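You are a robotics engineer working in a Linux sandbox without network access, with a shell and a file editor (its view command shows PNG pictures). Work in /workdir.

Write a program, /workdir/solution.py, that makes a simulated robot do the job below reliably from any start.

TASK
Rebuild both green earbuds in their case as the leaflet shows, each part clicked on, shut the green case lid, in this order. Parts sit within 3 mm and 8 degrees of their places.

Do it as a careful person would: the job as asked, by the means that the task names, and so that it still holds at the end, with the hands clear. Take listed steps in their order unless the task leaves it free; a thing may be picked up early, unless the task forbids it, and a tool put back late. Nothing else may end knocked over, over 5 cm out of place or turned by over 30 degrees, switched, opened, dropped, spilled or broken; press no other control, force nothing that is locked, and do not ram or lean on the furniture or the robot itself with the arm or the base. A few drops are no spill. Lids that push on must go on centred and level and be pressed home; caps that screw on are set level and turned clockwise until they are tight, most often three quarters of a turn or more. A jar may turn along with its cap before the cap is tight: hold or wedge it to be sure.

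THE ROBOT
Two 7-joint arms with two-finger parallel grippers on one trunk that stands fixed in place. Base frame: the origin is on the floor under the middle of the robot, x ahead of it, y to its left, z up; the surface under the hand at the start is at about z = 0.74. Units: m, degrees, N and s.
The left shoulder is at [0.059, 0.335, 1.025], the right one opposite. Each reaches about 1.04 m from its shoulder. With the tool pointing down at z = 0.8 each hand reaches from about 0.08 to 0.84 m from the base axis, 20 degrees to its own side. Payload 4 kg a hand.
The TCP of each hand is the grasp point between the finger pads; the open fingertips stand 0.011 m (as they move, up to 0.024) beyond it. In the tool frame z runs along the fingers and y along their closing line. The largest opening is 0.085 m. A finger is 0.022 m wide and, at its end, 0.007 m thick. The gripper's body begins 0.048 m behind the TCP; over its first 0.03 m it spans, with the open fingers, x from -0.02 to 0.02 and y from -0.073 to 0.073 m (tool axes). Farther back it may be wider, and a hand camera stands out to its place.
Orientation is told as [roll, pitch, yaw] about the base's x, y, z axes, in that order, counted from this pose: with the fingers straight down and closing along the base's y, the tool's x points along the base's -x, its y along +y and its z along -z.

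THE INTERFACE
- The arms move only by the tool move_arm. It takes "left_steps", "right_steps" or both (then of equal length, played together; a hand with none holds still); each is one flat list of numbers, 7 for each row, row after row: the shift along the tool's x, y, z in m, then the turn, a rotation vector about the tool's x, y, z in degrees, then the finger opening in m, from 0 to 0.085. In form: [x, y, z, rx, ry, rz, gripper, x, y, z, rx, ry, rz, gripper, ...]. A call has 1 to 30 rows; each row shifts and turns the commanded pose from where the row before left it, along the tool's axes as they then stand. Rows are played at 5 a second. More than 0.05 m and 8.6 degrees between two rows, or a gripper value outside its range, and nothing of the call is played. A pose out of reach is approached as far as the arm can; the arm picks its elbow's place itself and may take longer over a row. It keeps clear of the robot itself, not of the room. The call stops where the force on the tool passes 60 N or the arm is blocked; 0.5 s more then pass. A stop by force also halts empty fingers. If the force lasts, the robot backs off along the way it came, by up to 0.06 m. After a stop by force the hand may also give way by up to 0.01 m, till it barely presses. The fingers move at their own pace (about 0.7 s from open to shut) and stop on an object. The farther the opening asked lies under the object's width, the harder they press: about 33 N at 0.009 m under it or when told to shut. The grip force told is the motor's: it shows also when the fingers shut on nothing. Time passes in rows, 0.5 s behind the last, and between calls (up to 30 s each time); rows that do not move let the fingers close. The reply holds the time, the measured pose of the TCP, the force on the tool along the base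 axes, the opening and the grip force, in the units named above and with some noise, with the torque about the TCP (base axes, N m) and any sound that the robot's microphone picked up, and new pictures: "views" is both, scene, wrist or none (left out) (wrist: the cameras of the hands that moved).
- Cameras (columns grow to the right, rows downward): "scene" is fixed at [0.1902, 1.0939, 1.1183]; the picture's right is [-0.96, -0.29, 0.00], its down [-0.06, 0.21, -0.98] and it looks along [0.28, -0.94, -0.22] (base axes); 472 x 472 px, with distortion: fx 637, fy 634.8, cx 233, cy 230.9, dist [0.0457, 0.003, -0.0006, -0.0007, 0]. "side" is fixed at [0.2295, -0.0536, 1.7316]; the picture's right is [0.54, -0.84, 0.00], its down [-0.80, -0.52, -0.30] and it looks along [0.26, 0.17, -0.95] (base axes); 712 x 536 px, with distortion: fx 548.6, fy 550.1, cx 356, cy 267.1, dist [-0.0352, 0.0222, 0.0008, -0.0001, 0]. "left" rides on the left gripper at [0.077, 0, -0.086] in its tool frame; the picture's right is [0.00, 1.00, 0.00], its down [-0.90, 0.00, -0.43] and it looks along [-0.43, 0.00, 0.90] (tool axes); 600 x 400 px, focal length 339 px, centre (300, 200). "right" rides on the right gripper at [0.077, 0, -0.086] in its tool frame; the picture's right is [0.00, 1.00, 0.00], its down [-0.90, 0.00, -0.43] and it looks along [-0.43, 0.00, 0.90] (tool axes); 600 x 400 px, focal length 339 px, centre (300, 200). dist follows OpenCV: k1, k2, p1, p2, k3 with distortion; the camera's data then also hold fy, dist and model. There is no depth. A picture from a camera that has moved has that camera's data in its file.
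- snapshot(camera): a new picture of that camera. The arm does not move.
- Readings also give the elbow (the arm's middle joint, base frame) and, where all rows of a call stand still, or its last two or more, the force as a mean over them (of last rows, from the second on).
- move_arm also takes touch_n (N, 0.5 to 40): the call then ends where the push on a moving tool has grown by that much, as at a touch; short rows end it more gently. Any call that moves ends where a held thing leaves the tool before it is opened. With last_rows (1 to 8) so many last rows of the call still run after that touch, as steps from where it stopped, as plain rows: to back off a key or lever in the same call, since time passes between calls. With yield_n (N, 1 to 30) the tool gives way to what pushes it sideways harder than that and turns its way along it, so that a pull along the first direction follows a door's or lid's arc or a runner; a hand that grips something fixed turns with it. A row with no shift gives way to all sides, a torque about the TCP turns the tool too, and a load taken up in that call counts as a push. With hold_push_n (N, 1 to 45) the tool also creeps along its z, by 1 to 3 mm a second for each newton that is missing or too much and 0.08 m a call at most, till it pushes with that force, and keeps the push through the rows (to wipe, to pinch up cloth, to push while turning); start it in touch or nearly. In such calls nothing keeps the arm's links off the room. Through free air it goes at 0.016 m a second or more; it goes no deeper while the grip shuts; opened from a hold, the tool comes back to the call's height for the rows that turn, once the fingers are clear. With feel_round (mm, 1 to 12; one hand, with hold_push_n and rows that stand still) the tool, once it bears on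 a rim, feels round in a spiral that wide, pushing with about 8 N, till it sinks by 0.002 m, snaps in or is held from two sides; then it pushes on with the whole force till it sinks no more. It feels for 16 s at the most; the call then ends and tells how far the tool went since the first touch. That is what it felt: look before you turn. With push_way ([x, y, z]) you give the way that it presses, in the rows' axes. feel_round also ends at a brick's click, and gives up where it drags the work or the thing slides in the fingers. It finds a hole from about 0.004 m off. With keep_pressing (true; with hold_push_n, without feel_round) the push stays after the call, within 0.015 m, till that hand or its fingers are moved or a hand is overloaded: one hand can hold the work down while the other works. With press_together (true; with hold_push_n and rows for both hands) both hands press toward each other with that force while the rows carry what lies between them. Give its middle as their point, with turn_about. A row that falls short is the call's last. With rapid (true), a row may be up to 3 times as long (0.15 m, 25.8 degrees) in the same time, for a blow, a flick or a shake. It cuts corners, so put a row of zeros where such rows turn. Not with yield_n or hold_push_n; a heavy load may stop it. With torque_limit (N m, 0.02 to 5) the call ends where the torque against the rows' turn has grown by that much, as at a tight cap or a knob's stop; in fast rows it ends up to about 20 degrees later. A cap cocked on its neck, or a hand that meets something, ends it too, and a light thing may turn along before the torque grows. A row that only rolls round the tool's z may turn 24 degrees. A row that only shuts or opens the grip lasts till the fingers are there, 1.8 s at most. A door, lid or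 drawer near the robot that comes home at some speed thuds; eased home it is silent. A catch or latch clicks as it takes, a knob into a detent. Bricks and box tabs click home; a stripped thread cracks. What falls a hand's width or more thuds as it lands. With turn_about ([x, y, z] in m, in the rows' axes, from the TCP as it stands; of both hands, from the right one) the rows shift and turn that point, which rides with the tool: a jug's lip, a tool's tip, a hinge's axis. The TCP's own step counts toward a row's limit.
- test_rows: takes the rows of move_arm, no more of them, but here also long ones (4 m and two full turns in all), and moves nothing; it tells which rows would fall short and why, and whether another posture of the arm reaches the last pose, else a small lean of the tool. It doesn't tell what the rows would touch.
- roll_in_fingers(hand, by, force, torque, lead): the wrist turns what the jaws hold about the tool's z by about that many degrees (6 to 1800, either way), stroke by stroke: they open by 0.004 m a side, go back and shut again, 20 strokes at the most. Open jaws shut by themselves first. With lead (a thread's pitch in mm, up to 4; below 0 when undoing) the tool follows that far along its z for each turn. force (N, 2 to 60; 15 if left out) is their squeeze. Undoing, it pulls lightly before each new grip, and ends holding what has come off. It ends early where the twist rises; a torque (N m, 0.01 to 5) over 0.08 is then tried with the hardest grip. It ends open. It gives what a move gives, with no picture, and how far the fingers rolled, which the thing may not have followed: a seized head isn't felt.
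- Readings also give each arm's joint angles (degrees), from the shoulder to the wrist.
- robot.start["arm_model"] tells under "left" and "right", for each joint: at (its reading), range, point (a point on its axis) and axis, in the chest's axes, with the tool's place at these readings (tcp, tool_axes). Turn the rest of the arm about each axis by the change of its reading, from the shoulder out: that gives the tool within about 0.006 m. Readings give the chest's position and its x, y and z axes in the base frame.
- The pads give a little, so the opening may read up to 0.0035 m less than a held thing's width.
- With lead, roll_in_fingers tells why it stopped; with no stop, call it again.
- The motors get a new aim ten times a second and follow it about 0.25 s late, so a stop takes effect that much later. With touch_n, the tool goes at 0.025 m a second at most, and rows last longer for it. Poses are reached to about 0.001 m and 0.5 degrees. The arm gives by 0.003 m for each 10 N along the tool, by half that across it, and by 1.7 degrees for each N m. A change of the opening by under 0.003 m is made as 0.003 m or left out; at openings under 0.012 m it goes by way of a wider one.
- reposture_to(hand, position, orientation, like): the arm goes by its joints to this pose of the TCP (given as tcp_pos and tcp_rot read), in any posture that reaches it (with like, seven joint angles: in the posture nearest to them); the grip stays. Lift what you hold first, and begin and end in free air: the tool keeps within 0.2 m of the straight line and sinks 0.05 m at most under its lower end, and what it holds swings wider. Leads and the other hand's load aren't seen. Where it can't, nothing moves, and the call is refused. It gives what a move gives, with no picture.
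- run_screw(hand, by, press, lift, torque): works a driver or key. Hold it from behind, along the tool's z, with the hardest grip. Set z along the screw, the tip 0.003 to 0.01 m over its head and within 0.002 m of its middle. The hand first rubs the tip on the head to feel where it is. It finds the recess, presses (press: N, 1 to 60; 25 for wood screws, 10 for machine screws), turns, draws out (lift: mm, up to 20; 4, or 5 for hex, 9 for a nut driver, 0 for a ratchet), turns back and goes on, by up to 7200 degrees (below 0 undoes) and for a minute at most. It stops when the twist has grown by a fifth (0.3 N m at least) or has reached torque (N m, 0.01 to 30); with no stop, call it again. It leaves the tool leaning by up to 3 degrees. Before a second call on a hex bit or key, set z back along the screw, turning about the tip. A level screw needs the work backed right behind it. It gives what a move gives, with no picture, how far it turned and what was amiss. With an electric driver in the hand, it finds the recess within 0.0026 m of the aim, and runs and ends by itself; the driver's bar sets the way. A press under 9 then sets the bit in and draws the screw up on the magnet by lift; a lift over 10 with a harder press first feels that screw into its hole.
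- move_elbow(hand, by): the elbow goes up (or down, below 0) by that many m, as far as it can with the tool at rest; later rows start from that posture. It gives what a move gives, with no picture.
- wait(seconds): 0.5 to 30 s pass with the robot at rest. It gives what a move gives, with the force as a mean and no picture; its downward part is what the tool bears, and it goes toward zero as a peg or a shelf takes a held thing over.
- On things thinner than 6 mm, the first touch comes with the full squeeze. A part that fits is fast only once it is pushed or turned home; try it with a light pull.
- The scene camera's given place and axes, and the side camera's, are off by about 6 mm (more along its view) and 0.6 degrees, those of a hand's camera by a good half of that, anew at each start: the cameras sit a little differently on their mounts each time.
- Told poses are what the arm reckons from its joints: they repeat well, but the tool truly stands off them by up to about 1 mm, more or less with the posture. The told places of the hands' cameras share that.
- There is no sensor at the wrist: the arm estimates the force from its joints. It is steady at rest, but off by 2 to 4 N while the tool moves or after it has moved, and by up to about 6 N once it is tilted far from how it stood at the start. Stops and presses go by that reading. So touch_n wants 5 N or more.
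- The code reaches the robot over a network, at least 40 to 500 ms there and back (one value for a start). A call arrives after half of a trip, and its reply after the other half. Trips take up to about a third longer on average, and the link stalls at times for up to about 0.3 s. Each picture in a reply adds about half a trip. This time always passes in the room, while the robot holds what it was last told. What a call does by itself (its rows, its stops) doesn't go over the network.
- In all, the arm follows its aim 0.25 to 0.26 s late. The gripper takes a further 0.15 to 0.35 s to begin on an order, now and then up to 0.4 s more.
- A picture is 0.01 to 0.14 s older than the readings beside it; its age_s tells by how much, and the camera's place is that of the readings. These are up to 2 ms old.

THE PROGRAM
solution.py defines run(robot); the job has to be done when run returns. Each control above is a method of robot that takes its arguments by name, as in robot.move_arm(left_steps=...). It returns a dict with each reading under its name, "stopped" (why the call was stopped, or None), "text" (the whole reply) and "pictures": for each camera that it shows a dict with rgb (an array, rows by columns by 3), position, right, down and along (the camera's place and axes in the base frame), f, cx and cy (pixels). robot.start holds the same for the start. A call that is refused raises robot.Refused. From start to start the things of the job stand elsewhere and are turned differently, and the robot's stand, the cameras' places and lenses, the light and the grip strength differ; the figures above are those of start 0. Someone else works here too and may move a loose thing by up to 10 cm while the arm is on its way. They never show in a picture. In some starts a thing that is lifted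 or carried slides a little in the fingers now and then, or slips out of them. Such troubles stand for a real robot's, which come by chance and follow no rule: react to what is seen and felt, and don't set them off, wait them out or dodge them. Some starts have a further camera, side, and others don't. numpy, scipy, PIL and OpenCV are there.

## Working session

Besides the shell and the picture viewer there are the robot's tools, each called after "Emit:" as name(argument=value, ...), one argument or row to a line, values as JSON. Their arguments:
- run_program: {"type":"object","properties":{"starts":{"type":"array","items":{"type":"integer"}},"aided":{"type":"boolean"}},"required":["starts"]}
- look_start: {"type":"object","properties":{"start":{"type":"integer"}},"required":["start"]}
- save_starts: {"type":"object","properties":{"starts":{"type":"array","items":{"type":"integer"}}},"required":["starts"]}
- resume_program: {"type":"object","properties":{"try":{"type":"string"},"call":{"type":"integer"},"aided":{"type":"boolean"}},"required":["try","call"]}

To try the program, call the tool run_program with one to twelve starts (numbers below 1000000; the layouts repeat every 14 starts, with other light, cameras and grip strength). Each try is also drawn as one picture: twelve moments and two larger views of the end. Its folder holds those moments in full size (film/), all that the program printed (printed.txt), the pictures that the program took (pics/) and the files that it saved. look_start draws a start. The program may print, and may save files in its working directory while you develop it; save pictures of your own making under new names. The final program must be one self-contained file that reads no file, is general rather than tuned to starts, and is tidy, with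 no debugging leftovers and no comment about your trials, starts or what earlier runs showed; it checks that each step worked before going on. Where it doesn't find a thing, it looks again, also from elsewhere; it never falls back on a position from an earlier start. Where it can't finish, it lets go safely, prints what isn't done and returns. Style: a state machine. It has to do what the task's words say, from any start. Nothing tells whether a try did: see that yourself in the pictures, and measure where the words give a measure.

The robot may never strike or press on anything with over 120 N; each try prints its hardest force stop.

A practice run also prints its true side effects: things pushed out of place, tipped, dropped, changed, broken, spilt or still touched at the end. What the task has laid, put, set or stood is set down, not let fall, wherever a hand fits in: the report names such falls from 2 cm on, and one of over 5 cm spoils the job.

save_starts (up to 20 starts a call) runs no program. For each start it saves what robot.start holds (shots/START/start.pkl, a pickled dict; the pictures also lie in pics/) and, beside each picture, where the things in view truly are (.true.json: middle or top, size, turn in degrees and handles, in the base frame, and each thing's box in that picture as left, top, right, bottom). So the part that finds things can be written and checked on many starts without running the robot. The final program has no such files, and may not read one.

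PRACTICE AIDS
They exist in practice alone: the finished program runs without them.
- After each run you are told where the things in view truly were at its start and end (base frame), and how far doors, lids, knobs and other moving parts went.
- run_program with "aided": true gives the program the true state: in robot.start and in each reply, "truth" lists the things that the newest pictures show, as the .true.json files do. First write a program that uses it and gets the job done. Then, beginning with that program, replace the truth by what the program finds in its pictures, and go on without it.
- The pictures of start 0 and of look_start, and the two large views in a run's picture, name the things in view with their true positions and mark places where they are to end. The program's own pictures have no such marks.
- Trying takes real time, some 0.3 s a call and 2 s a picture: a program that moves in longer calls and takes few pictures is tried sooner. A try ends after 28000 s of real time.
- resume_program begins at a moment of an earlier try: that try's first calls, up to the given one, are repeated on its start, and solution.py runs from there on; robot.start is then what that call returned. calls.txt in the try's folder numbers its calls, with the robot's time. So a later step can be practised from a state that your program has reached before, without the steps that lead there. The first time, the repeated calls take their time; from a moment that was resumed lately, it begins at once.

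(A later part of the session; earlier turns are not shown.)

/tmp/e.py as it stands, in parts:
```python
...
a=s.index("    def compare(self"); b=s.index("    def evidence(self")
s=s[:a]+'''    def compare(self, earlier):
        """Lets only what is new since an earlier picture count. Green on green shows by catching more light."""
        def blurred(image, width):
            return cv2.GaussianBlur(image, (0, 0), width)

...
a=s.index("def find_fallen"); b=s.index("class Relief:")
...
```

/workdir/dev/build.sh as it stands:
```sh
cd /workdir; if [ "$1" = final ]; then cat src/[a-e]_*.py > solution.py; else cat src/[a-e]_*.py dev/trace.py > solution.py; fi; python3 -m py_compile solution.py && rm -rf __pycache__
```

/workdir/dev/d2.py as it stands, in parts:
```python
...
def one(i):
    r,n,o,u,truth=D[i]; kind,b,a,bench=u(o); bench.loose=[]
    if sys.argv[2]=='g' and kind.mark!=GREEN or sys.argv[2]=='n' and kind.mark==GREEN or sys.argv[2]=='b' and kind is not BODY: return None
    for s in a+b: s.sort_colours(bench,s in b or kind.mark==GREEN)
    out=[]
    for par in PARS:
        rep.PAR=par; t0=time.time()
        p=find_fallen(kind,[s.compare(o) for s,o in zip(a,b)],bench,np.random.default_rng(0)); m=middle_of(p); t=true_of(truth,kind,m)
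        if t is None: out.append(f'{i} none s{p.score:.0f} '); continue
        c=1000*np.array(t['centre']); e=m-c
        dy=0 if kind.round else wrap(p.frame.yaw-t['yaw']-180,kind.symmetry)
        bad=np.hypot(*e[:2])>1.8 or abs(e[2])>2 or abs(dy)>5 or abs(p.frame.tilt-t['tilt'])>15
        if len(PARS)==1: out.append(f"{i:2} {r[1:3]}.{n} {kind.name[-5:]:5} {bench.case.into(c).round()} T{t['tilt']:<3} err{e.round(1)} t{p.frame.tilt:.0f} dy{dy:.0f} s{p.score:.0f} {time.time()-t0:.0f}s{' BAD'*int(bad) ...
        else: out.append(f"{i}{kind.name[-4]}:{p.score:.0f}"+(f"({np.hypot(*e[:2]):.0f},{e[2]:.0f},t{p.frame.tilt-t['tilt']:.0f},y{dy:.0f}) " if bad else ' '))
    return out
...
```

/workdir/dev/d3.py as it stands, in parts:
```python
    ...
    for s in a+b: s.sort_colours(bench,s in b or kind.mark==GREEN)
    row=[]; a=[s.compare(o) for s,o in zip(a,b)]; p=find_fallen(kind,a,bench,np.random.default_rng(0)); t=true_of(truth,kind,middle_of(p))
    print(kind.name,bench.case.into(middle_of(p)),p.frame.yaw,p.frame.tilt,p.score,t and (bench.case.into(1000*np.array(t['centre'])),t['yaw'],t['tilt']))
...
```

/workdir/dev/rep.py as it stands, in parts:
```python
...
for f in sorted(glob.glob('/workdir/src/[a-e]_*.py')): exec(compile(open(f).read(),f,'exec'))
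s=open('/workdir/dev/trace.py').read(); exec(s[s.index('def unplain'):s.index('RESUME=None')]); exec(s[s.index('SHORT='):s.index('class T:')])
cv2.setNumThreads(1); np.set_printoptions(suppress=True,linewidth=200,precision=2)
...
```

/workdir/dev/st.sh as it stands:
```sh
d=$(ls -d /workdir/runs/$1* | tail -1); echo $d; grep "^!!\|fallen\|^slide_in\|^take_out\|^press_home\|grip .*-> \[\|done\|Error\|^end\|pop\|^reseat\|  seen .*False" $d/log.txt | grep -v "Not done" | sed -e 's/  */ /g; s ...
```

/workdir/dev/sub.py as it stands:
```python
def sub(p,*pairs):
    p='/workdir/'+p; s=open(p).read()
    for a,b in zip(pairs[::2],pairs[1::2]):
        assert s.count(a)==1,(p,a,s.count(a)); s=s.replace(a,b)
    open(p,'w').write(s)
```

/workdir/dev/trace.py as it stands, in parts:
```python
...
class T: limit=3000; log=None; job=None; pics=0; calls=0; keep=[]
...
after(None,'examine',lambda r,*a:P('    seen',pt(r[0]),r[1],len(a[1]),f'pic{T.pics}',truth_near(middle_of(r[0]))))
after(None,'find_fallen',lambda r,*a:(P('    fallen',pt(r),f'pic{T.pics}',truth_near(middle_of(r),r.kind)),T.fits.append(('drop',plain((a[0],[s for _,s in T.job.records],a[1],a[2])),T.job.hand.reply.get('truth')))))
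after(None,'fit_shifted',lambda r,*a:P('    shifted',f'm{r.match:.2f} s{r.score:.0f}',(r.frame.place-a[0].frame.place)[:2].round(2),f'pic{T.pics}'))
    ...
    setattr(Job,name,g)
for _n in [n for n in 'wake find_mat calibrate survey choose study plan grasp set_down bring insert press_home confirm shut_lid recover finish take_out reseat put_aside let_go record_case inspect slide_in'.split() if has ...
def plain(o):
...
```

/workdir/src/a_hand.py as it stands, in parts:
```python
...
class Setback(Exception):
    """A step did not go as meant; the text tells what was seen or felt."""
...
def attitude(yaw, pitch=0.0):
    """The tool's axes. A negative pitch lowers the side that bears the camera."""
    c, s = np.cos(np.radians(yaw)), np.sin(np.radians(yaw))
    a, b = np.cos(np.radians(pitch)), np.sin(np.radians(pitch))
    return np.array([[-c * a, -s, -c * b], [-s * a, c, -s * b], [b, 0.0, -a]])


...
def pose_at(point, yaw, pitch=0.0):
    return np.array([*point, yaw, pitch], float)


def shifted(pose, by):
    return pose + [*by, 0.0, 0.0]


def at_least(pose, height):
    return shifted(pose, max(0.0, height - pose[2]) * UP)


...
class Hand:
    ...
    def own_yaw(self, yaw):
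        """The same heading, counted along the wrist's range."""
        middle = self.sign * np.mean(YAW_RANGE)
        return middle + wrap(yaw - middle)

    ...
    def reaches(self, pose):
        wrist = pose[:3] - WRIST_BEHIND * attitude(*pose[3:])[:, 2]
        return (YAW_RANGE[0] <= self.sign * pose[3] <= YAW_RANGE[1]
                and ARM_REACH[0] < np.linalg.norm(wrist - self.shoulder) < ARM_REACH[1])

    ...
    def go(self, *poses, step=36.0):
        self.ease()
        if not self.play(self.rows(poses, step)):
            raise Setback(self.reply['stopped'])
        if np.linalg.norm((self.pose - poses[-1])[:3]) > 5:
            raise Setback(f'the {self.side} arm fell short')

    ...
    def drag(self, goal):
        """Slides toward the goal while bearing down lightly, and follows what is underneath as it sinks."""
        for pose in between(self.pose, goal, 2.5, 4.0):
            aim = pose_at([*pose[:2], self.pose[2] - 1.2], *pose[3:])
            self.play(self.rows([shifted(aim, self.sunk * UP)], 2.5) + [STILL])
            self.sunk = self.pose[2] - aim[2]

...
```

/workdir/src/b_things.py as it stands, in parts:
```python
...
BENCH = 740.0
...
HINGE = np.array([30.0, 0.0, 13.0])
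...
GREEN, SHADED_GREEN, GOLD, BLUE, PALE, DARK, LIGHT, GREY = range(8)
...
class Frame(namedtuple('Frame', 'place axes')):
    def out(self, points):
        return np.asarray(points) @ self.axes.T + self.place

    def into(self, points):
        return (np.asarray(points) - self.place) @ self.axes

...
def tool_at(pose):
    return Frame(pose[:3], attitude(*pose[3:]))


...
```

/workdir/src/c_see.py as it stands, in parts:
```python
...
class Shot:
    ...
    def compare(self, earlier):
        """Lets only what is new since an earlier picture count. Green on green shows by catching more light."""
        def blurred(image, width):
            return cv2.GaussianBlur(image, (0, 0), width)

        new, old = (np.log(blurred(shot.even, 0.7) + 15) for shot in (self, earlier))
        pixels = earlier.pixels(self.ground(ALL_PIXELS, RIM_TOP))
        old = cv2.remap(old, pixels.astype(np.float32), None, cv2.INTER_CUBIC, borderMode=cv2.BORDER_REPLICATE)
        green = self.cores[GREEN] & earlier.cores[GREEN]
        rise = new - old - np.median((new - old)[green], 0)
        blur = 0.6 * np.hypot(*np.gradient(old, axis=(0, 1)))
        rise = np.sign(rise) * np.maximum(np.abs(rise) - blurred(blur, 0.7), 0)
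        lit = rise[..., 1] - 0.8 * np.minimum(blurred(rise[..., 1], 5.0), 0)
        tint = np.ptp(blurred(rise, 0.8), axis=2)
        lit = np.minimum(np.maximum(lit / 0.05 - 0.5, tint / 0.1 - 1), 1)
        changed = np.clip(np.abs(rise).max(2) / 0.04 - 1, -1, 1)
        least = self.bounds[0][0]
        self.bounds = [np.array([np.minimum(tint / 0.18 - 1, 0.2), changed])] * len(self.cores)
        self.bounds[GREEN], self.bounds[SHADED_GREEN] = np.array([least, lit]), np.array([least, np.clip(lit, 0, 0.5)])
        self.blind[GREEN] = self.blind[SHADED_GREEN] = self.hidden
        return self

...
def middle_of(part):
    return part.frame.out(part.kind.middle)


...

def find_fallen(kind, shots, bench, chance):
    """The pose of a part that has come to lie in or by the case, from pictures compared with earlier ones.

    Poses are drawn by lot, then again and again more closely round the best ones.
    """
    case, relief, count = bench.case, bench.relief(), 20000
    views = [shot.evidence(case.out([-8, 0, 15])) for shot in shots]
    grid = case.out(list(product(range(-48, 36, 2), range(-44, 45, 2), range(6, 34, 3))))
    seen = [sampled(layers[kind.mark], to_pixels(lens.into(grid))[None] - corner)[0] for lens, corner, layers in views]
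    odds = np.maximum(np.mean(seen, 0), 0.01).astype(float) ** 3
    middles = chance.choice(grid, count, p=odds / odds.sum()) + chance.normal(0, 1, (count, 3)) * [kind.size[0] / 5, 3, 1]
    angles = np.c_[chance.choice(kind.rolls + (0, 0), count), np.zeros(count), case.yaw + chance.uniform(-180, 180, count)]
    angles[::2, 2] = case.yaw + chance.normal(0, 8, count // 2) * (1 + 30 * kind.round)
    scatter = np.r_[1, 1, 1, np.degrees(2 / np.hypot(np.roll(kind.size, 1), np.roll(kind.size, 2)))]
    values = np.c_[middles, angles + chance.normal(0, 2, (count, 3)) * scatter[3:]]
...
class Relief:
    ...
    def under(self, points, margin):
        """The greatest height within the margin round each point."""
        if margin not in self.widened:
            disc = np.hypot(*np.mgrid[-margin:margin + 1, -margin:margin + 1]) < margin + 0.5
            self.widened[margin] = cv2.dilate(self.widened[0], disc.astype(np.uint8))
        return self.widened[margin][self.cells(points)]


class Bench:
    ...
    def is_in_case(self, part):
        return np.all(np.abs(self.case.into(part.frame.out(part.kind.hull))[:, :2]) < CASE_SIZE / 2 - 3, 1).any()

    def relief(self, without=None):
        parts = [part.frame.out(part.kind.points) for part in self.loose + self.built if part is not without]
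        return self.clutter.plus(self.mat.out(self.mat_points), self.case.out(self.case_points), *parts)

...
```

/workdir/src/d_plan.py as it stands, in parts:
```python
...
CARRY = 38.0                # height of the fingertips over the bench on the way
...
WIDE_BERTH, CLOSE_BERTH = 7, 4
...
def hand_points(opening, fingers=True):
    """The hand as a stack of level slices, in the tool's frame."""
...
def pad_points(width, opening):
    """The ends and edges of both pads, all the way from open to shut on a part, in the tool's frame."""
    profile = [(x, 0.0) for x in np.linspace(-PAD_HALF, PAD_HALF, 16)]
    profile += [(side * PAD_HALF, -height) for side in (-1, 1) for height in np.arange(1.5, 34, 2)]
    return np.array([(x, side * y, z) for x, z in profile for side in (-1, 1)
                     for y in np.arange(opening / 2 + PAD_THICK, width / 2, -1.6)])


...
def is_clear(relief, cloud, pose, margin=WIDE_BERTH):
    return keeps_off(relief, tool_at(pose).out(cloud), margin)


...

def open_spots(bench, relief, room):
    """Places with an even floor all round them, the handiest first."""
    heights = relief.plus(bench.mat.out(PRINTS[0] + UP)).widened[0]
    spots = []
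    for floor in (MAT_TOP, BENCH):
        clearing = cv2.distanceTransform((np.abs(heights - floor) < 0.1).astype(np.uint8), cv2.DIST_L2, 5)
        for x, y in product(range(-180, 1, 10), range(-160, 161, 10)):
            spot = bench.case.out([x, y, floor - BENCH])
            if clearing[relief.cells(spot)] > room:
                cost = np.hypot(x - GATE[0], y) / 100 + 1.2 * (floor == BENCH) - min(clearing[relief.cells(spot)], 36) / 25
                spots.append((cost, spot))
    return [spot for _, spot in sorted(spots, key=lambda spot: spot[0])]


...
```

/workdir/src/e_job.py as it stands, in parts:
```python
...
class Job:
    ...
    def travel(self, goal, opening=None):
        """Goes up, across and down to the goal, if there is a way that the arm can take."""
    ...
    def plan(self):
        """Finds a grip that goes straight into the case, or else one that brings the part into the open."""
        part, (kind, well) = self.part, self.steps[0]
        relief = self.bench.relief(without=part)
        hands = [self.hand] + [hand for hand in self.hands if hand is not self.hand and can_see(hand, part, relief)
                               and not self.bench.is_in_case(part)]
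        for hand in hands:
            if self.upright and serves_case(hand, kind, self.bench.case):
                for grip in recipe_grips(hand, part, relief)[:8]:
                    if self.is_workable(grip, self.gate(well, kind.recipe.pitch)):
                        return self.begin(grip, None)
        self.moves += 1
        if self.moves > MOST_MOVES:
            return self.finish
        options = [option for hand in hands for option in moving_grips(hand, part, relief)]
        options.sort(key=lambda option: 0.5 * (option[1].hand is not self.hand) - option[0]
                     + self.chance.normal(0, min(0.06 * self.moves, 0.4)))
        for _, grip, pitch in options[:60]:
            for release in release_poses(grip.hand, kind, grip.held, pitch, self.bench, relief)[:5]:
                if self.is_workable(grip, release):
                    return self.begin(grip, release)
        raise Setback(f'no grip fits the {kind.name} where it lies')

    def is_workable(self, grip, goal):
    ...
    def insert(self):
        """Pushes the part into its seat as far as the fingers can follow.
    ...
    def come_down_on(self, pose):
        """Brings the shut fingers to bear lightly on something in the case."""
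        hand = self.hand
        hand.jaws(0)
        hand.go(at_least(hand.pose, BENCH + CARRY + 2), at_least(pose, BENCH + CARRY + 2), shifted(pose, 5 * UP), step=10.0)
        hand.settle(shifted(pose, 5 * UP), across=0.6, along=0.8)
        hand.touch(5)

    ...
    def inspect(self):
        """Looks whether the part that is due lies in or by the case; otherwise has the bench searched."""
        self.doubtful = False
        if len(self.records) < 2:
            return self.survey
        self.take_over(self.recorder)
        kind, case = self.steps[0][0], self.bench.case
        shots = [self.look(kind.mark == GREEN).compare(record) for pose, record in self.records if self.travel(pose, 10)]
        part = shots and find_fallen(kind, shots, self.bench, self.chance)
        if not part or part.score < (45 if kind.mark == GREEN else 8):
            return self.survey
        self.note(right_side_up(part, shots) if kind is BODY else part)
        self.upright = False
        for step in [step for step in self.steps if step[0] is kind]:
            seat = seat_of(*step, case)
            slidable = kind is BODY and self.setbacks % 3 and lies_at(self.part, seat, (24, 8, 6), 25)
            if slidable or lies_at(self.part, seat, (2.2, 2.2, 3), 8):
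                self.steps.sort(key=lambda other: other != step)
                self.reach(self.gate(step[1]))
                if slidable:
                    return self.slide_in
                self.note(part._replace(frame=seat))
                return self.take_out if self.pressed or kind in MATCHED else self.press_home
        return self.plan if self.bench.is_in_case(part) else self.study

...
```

Emit:
run_program(
  starts=[9],
  aided=true,
)

```text
start 9: the program ran to its end; ended at 2882 s after 1828 calls; force stops 0; side effects: none; picture: runs/058_start9/film.png
truly, at the start (base frame, m): earbud body middle [0.388, -0.018, 0.742], turned -6.0 degrees; earbud body middle [0.617, 0.182, 0.746], turned -27.0 degrees; stick battery middle [0.534, 0.149, 0.749], turned -105.0 degrees; stem board middle [0.479, 0.072, 0.745], turned -113.0 degrees; stem lid middle [0.491, 0.132, 0.747], turned -90.0 degrees; earbud speaker middle [0.586, 0.137, 0.747], turned -1.0 degrees; earbud dome middle [0.456, 0.118, 0.751], turned 41.0 degrees; soft ear tip middle [0.585, 0.309, 0.744], turned -72.0 degrees; stick battery middle [0.48, -0.038, 0.747], turned -89.0 degrees; stem board middle [0.55, 0.007, 0.747], turned -103.0 degrees; stem lid middle [0.496, 0.011, 0.747], turned -88.0 degrees; earbud speaker middle [0.403, 0.145, 0.743], turned -54.0 degrees; earbud dome middle [0.556, -0.149, 0.747], turned -108.0 degrees; soft ear tip middle [0.603, -0.059, 0.748], turned -163.0 degrees; green case lid middle [0.611, 0.08, 0.777], turned to 106.0 degrees (shut 0.0, open 106.0); green earbud case middle [0.558, 0.08, 0.748], turned -90.0 degrees
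truly, at the end (base frame, m): earbud body middle [0.56, 0.094, 0.751], turned -179.0 degrees; earbud body middle [0.56, 0.066, 0.751], turned -179.0 degrees; stick battery middle [0.569, 0.094, 0.753], turned -179.0 degrees; stem board middle [0.569, 0.094, 0.756], turned -178.0 degrees; stem lid middle [0.565, 0.105, 0.753], turned 180.0 degrees; earbud speaker middle [0.586, 0.137, 0.747], turned -1.0 degrees; earbud dome middle [0.456, 0.118, 0.751], turned 41.0 degrees; soft ear tip middle [0.585, 0.309, 0.744], turned -72.0 degrees; stick battery middle [0.57, 0.067, 0.753], turned -180.0 degrees; stem board middle [0.57, 0.067, 0.756], turned -178.0 degrees; stem lid middle [0.57, 0.067, 0.756], turned 0.0 degrees; earbud speaker middle [0.403, 0.145, 0.743], turned -54.0 degrees; earbud dome middle [0.556, -0.149, 0.747], turned -108.0 degrees; soft ear tip middle [0.603, -0.059, 0.748], turned -163.0 degrees; green case lid middle [0.611, 0.081, 0.777], turned to 105.7 degrees (shut 0.0, open 106.0); orange lead middle [0.42, -0.412, 0.742]
truly, parts that move: green case lid turns from 0 (shut) to 106 (open) degrees: 106 at the start, 105.5 to 106 on the way, 105.7 at the end
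insert: DROP stick battery
set_down: the part slipped from the fingers
insert: DROP stick battery
grasp: the fingers missed the stick battery
grasp: the part slipped from the fingers
study: the speaker is no longer where it was seen
study: the stem board is no longer where it was seen
insert: DROP stem board
insert: DROP stem board
grasp: the fingers missed the stem board
No stem board is in sight.
grasp: the fingers missed the stem board
insert: DROP stem lid
plan: no grip fits the stem lid where it lies
No stem lid is in sight.
No stem lid is in sight.
No stem lid is in sight.
No stem lid is in sight.
Not done: the stem lid of the left earbud.
Not done: the speaker of the left earbud.
Not done: the speaker of the right earbud.
Not done: the dome of the left earbud.
Not done: the dome of the right earbud.
Not done: the ear tip of the left earbud.
Not done: the ear tip of the right earbud.
Not done: shutting the lid.
```

```bash
cd /workdir; sh dev/st.sh 058 1 90
```

```text
/workdir/runs/058_start9
press_home l body c130
 done |[1 14 11] y-180 T0
 seen body [59 101 6] y153 t1 s421 m03 False 3 |[59 102 6] y-27 T0
 grip left [63 99 4] y150 p0 o26 floor None > y0 p0
press_home l body c248
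 done |[1 -13 11] y180 T0
 seen battery [-23 69 8] y75 t4 s84 m02 False 3 |[-23 69 9] y-105 T0
 grip left [-19 67 9] y-15 p-22 o28 floor None > y90 p-12
!! insert: DROP battery
 fallen battery [9 15 15] y1 t8 s73 |[9 16 15] y0 T0
 grip left [15 15 13] y1 p0 o14 floor None > y0 p0
!! set_down: the part slipped from the fingers
 fallen battery [10 10 17] y2 t41 s15 |[11 11 14] y2 T54
 grip left [13 11 13] y182 p0 o14 floor None > y0 p-12
press_home l battery c447
 done |[12 13 13] y180 T0
 seen battery [-77 -117 6] y-89 t97 s49 m03 False 3 |[-77 -117 7] y-89 T90
 grip left [-77 -134 4] y271 p0 o12 floor 744 > y0 p0
 seen battery [-52 150 6] y-1 t90 s47 m05 False 3 |[-52 150 7] y-2 T90
 grip left [-52 142 4] y89 p0 o28 floor 744 > y90 p66
!! insert: DROP battery
 fallen battery [1 -12 15] y-0 t7 s64 |[1 -11 16] y0 T4
 grip left [1 -12 15] y180 p0 o14 floor None > y0 p0
!! grasp: the fingers missed the battery
 fallen battery [1 -12 19] y-1 t41 s31 |[3 -11 16] y-1 T4
 grip left [1 -12 15] y179 p0 o14 floor None > y0 p0
!! grasp: the part slipped from the fingers
 fallen battery [36 18 21] y35 t107 s0 |[12 13 13] y180 T0
 seen speaker [864 -2403 3] y-157 t0 s-0 m00 False 3 |[-2 -228 7] y-108 T0
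!! study: the speaker is no longer where it was seen
 fallen battery [3 -13 15] y-10 t12 s12 |[4 -12 15] y-9 T13
 grip left [-5 -11 15] y170 p0 o14 floor None > y0 p0
press_home l battery c772
 done |[11 -13 13] y179 T0
!! study: the board is no longer where it was seen
 fallen board [36 21 39] y76 t31 s0 |[-7 -72 7] y-103 T15
!! insert: DROP board
 fallen board [-5 10 17] y-39 t81 s20 |[-6 11 17] y-41 T85
 grip left [-1 16 17] y231 p12 o28 floor None > y90 p48
 done |[12 13 16] y-179 T0
 seen board [-8 -72 7] y77 t14 s63 m06 False 3 |[-7 -72 7] y-103 T15
 grip left [-7 -90 6] y92 p12 o18 floor None > y0 p12
!! insert: DROP board
 fallen board [-1 -21 14] y136 t25 s51 |[-1 -20 14] y137 T24
 grip left [-1 -20 17] y136 p12 o14 floor None > y0 p0
!! grasp: the fingers missed the board
 fallen board [42 -11 18] y-77 t45 s0 |[12 13 16] y-179 T0
!! No board is in sight
 seen board [-60 -0 7] y1 t90 s11 m08 False 3 |[-60 0 7] y1 T90
 grip left [-60 7 12] y271 p48 o28 floor 744 > y90 p0
 seen board [-58 -5 5] y-3 t180 s98 m08 False 3 
 grip left [-58 -5 13] y177 p58 o13 floor 744 > y0 p-44
!! grasp: the fingers missed the board
 fallen board [-51 -0 6] y37 t166 s29 |[-52 -0 5] y-147 T180
 seen board [-52 -0 5] y33 t180 s100 m09 False 3 |[-52 -0 5] y-147 T180
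 grip left [-52 -0 14] y213 p66 o13 floor 744 > y0 p-44
 done |[12 -13 16] y-179 T0
!! insert: DROP lid
 fallen lid [9 24 13] y0 t67 s48 |[9 25 14] y180 T117
!! plan: no grip fits the lid where it lies
 fallen lid [38 -0 30] y-75 t11 s4 |[9 25 14] y180 T117
 done |[11 -12 16] y0 T0
!! No lid is in sight
!! No lid is in sight
!! No lid is in sight
!! No lid is in sight
end c1828 174s 328
```

```bash
cd /workdir; python3 dev/d3.py 058_start9 "[1,3,4,5,12,13]" | cut -c1-200
```

```text
stick battery [ 9.37 11.63 16.9 ] 2.9940577914202113 42.68586533186502 15.294701070216751 (array([10.98, 11.63, 14.  ]), 2.0, 54)
stick battery [  1.02 -11.95  19.08] -2.8259774276695317 37.45978861060519 31.552144094296935 (array([  3.19, -11.52,  16.  ]), -1.0, 4)
stick battery [32.18 -9.71 20.66] -78.70049038677563 40.9112467476042 0.0 (array([  4.19, -12.52,  15.  ]), -9.0, 13)
stick battery [  2.96 -12.72  15.37] -9.903054919190385 9.939291760729827 12.063477472159569 (array([  4.19, -12.52,  15.  ]), -9.0, 13)
stem lid [35.01  4.82 35.11] 46.12637960425856 25.563704099741706 2.768054417623687 (array([ 9.12, 25.75, 14.  ]), 180.0, 117)
```

View /workdir/v/a.png

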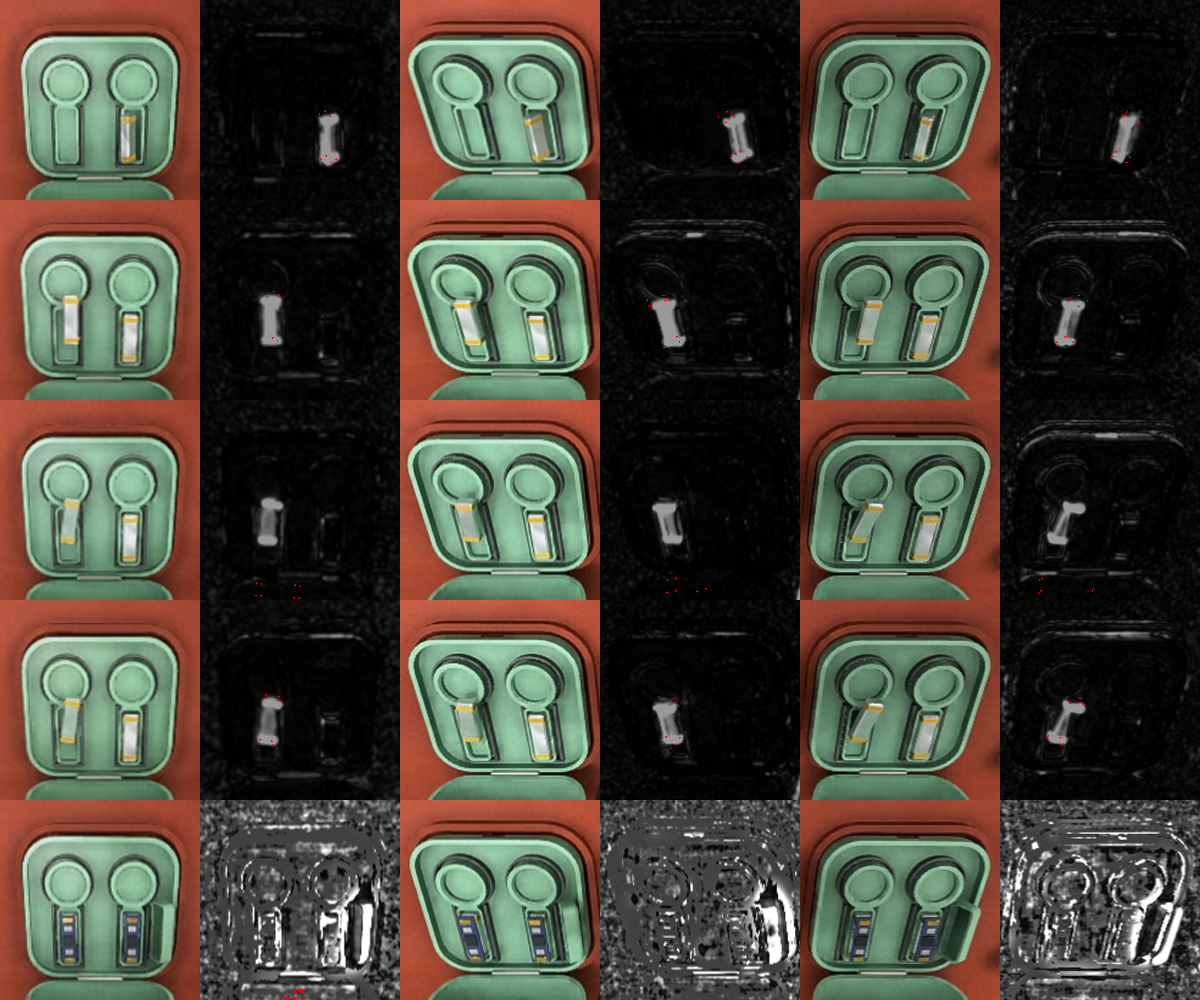

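```bash
cd /workdir; python3 - <<'E'
import sys; sys.path.insert(0,'dev')
from sub import sub
sub('src/c_see.py',"def find_fallen(kind, shots, bench, chance):","def find_fallen(kind, shots, case, relief, chance):",
"    case, relief, count = bench.case, bench.relief(), 20000\n","    count = 20000\n")
sub('src/d_plan.py','''def open_spots(''','''def sweeps(hand, part, relief, case):
    """Strokes in which the shut fingers bear on the part alone and draw it away from the case's middle, the best first."""
    hull = part.frame.out(part.kind.hull)
    top = hull[hull[:, 2] > hull[:, 2].max() - 0.7].mean(0)
    x, y, _ = case.into(middle_of(part))
    way = case.axes @ ([0, 13 * np.sign(y), 0] if abs(y) > 18 else [15 * np.sign(x - HINGE[0]), 0, 0])
    options = []
    for yaw, along, across in product(hand.own_yaw(case.yaw + np.arange(0, 360, 90)), (-8, -4, 0, 4, 8), (-4.5, -2, 0, 2, 4.5)):
        start = pose_at(top + attitude(yaw) @ [along, across, 0], yaw)
        pads = tool_at(start).out(pad_points(0, 0))
        crowding = (relief.under(pads, 1) - pads[:, 2]).max()
        if crowding < 0.5 and hand.reaches(start) and is_clear(relief, hand_points(0, False), start, CLOSE_BERTH):
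            options.append((max(crowding, -2) + 0.05 * np.hypot(along, 2 * across) + abs(yaw) / 200, start))
    return [(start, shifted(start, way)) for _, start in sorted(options, key=lambda option: option[0])]


def open_spots(''')
sub('src/e_job.py',"find_fallen(kind, shots, self.bench, self.chance)","find_fallen(kind, shots, case, self.bench.relief(without=self.part), self.chance)",
'''            return self.finish
        options = [option''','''            return self.finish
        if self.moves % 4 == 0 and self.bench.is_in_case(part):
            return self.sweep
        options = [option''','''        raise Setback(f'no grip fits the {kind.name} where it lies')
''','''        return self.sweep

    def sweep(self):
        """Draws a part that no grip fits a little way toward the open."""
        hand, part = self.hand, self.part
        for start, end in sweeps(hand, part, self.bench.relief(without=part), self.bench.case)[:10]:
            if self.travel(at_least(start, BENCH + CARRY), 10):
                self.come_down_on(start)
                hand.drag(end)
                hand.go(at_least(hand.pose, BENCH + CARRY), step=6.0)
                return self.inspect
        raise Setback(f'the fingers cannot get at the {part.kind.name}')
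''')
sub('dev/trace.py',"inspect slide_in","inspect slide_in sweep","a[1],a[2])),T.job","a[1],T.job.bench)),T.job")
sub('dev/st.sh',"^slide_in","^slide_in\\|^sweep")
sub('dev/d2.py',"bench,np.random","bench.case,bench.relief(),np.random")
sub('dev/d3.py',"kind,a,bench,np.random","kind,a,bench.case,bench.relief(),np.random","    for s in a+b:","    bench.loose=[]\n    for s in a+b:")
E
python3 dev/d3.py 058_start9 "[1,3,4,11,12]" | cut -c1-200; grep -n "^plan\|DROP stem lid" -A3 runs/058_start9/log.txt | tail -8 | cut -c1-150
```

```text
stick battery [10.01 12.13 15.53] 0.6518797470374198 45.43533405735736 32.54596581054097 (array([10.98, 11.63, 14.  ]), 2.0, 54)
stick battery [  2.53 -11.9   15.38] 179.78375272446942 3.0975132485995056 59.38811452959916 (array([  3.19, -11.52,  16.  ]), -1.0, 4)
stick battery [  2.82 -13.26  15.66] -10.20109255691302 19.475021982380618 5.056800435380645 (array([  4.19, -12.52,  15.  ]), -9.0, 13)
stem lid [ 8.84 25.43 14.01] 0.1891848114118288 66.38352196624292 47.3489146232605 (array([ 9.12, 25.75, 14.  ]), 180.0, 117)
stem lid [ 8.62 25.35 14.09] -179.30394333089572 113.82569723073362 50.70225763320923 (array([ 9.12, 25.75, 14.  ]), 180.0, 117)
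336:!! insert: DROP stem lid
337-recover l stem lid call 1458 t2308 cpu124
338-    jaws 18.8 [ 7.3 16.9 22.7] y-0 p0 f-1.0 o18.8 g0 
339-inspect l stem lid call 1461 t2312 cpu124
```

```bash
cd /workdir; python3 - <<'E'
import sys; sys.path.insert(0,'dev')
from sub import sub
sub('src/c_see.py',"np.minimum(tint / 0.18 - 1, 0.2)","np.minimum(tint / 0.11 - 1, 0.2)")
sub('src/e_job.py',"(45 if kind.mark == GREEN else 8)","(25 if kind.mark == GREEN else 5)")
E
python3 dev/d2.py "[0]" n 058_start9; sh dev/build.sh
```

```text
0
 5 52.1 eaker [-10.  12.  16.] T20  err[-0.9  0.2  0.9] t11 dy0 s69 1s
 8 52.4 r tip [-10.   1.  16.] T145 err[-1.5 -0.3  2.9] t17 dy0 s76 1s BAD
11 53.2 r tip [-25.  -5.  17.] T94  err[ 1.9 -0.   1.1] t42 dy0 s77 1s BAD
12 53.3 r tip [-11.  13.  28.] T0   err[ 0.8 -0.2 -3. ] t25 dy0 s78 1s BAD
27 57.3 ttery [35. 63.  6.] T180 err[  2.2 -67.   24.8] t133 dy54 s0 1s BAD
28 57.4 ttery [12. 12. 14.] T136 err[0.2 0.3 1.2] t153 dy-0 s48 1s BAD
29 57.5 ttery [11. 13. 17.] T0   err[ 1.1  0.8 -0.7] t6 dy-3 s71 1s
30 57.6 ttery [11. 13. 17.] T0   err[ 1.1  1.  -0.4] t11 dy-2 s71 1s
31 57.7 ttery [11. 13. 17.] T0   err[ 1.2  0.9 -0.5] t7 dy-2 s72 1s
32 58.0 ttery [ 9. 17. 15.] T0   err[-0.6 -0.7  0.3] t1 dy0 s76 1s
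33 58.1 ttery [11. 12. 14.] T54  err[-0.7  0.4  1.2] t46 dy0 s42 1s
34 58.2 ttery [  1. -12.  16.] T4   err[-0.  -0.8 -0.4] t7 dy1 s67 1s
35 58.3 ttery [  3. -12.  16.] T4   err[-0.7 -0.4 -0.4] t8 dy-1 s65 1s
36 58.4 ttery [  4. -13.  15.] T13  err[-1.2 -0.3  0.5] t11 dy1 s21 1s
37 58.5 ttery [  4. -13.  15.] T13  err[-1.3 -0.6  0.3] t10 dy-0 s25 1s
38 58.6 board [ -8. -72.   7.] T15  err[42.9 50.1 24.9] t35 dy70 s0 1s BAD
39 58.7 board [-7. 12. 17.] T85  err[ 0.2 -0.2  0. ] t88 dy3 s24 1s
40 58.8 board [ -2. -21.  14.] T24  err[-0.3 -0.1  0.2] t23 dy-1 s54 1s
41 58.9 board [12. 13. 16.] T0   err[25.3 -6.2 11.1] t7 dy51 s0 1s BAD
42 58.10 board [-53.  -1.   5.] T180 err[1.  0.6 2.3] t160 dy2 s30 1s BAD
```

```bash
cd /workdir && ls && wc -l src/*.py dev/trace.py && cat dev/build.sh && ls runs 2>/dev/null | tail -5
```

```text
dev
pics
runs
shots
solution.py
src
start0
v
  248 src/a_hand.py
  221 src/b_things.py
  536 src/c_see.py
  279 src/d_plan.py
  538 src/e_job.py
  104 dev/trace.py
 1926 total
cd /workdir; if [ "$1" = final ]; then cat src/[a-e]_*.py > solution.py; else cat src/[a-e]_*.py dev/trace.py > solution.py; fi; python3 -m py_compile solution.py && rm -rf __pycache__
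054_start2
055_start2
056_start2
057_start7
058_start9
```

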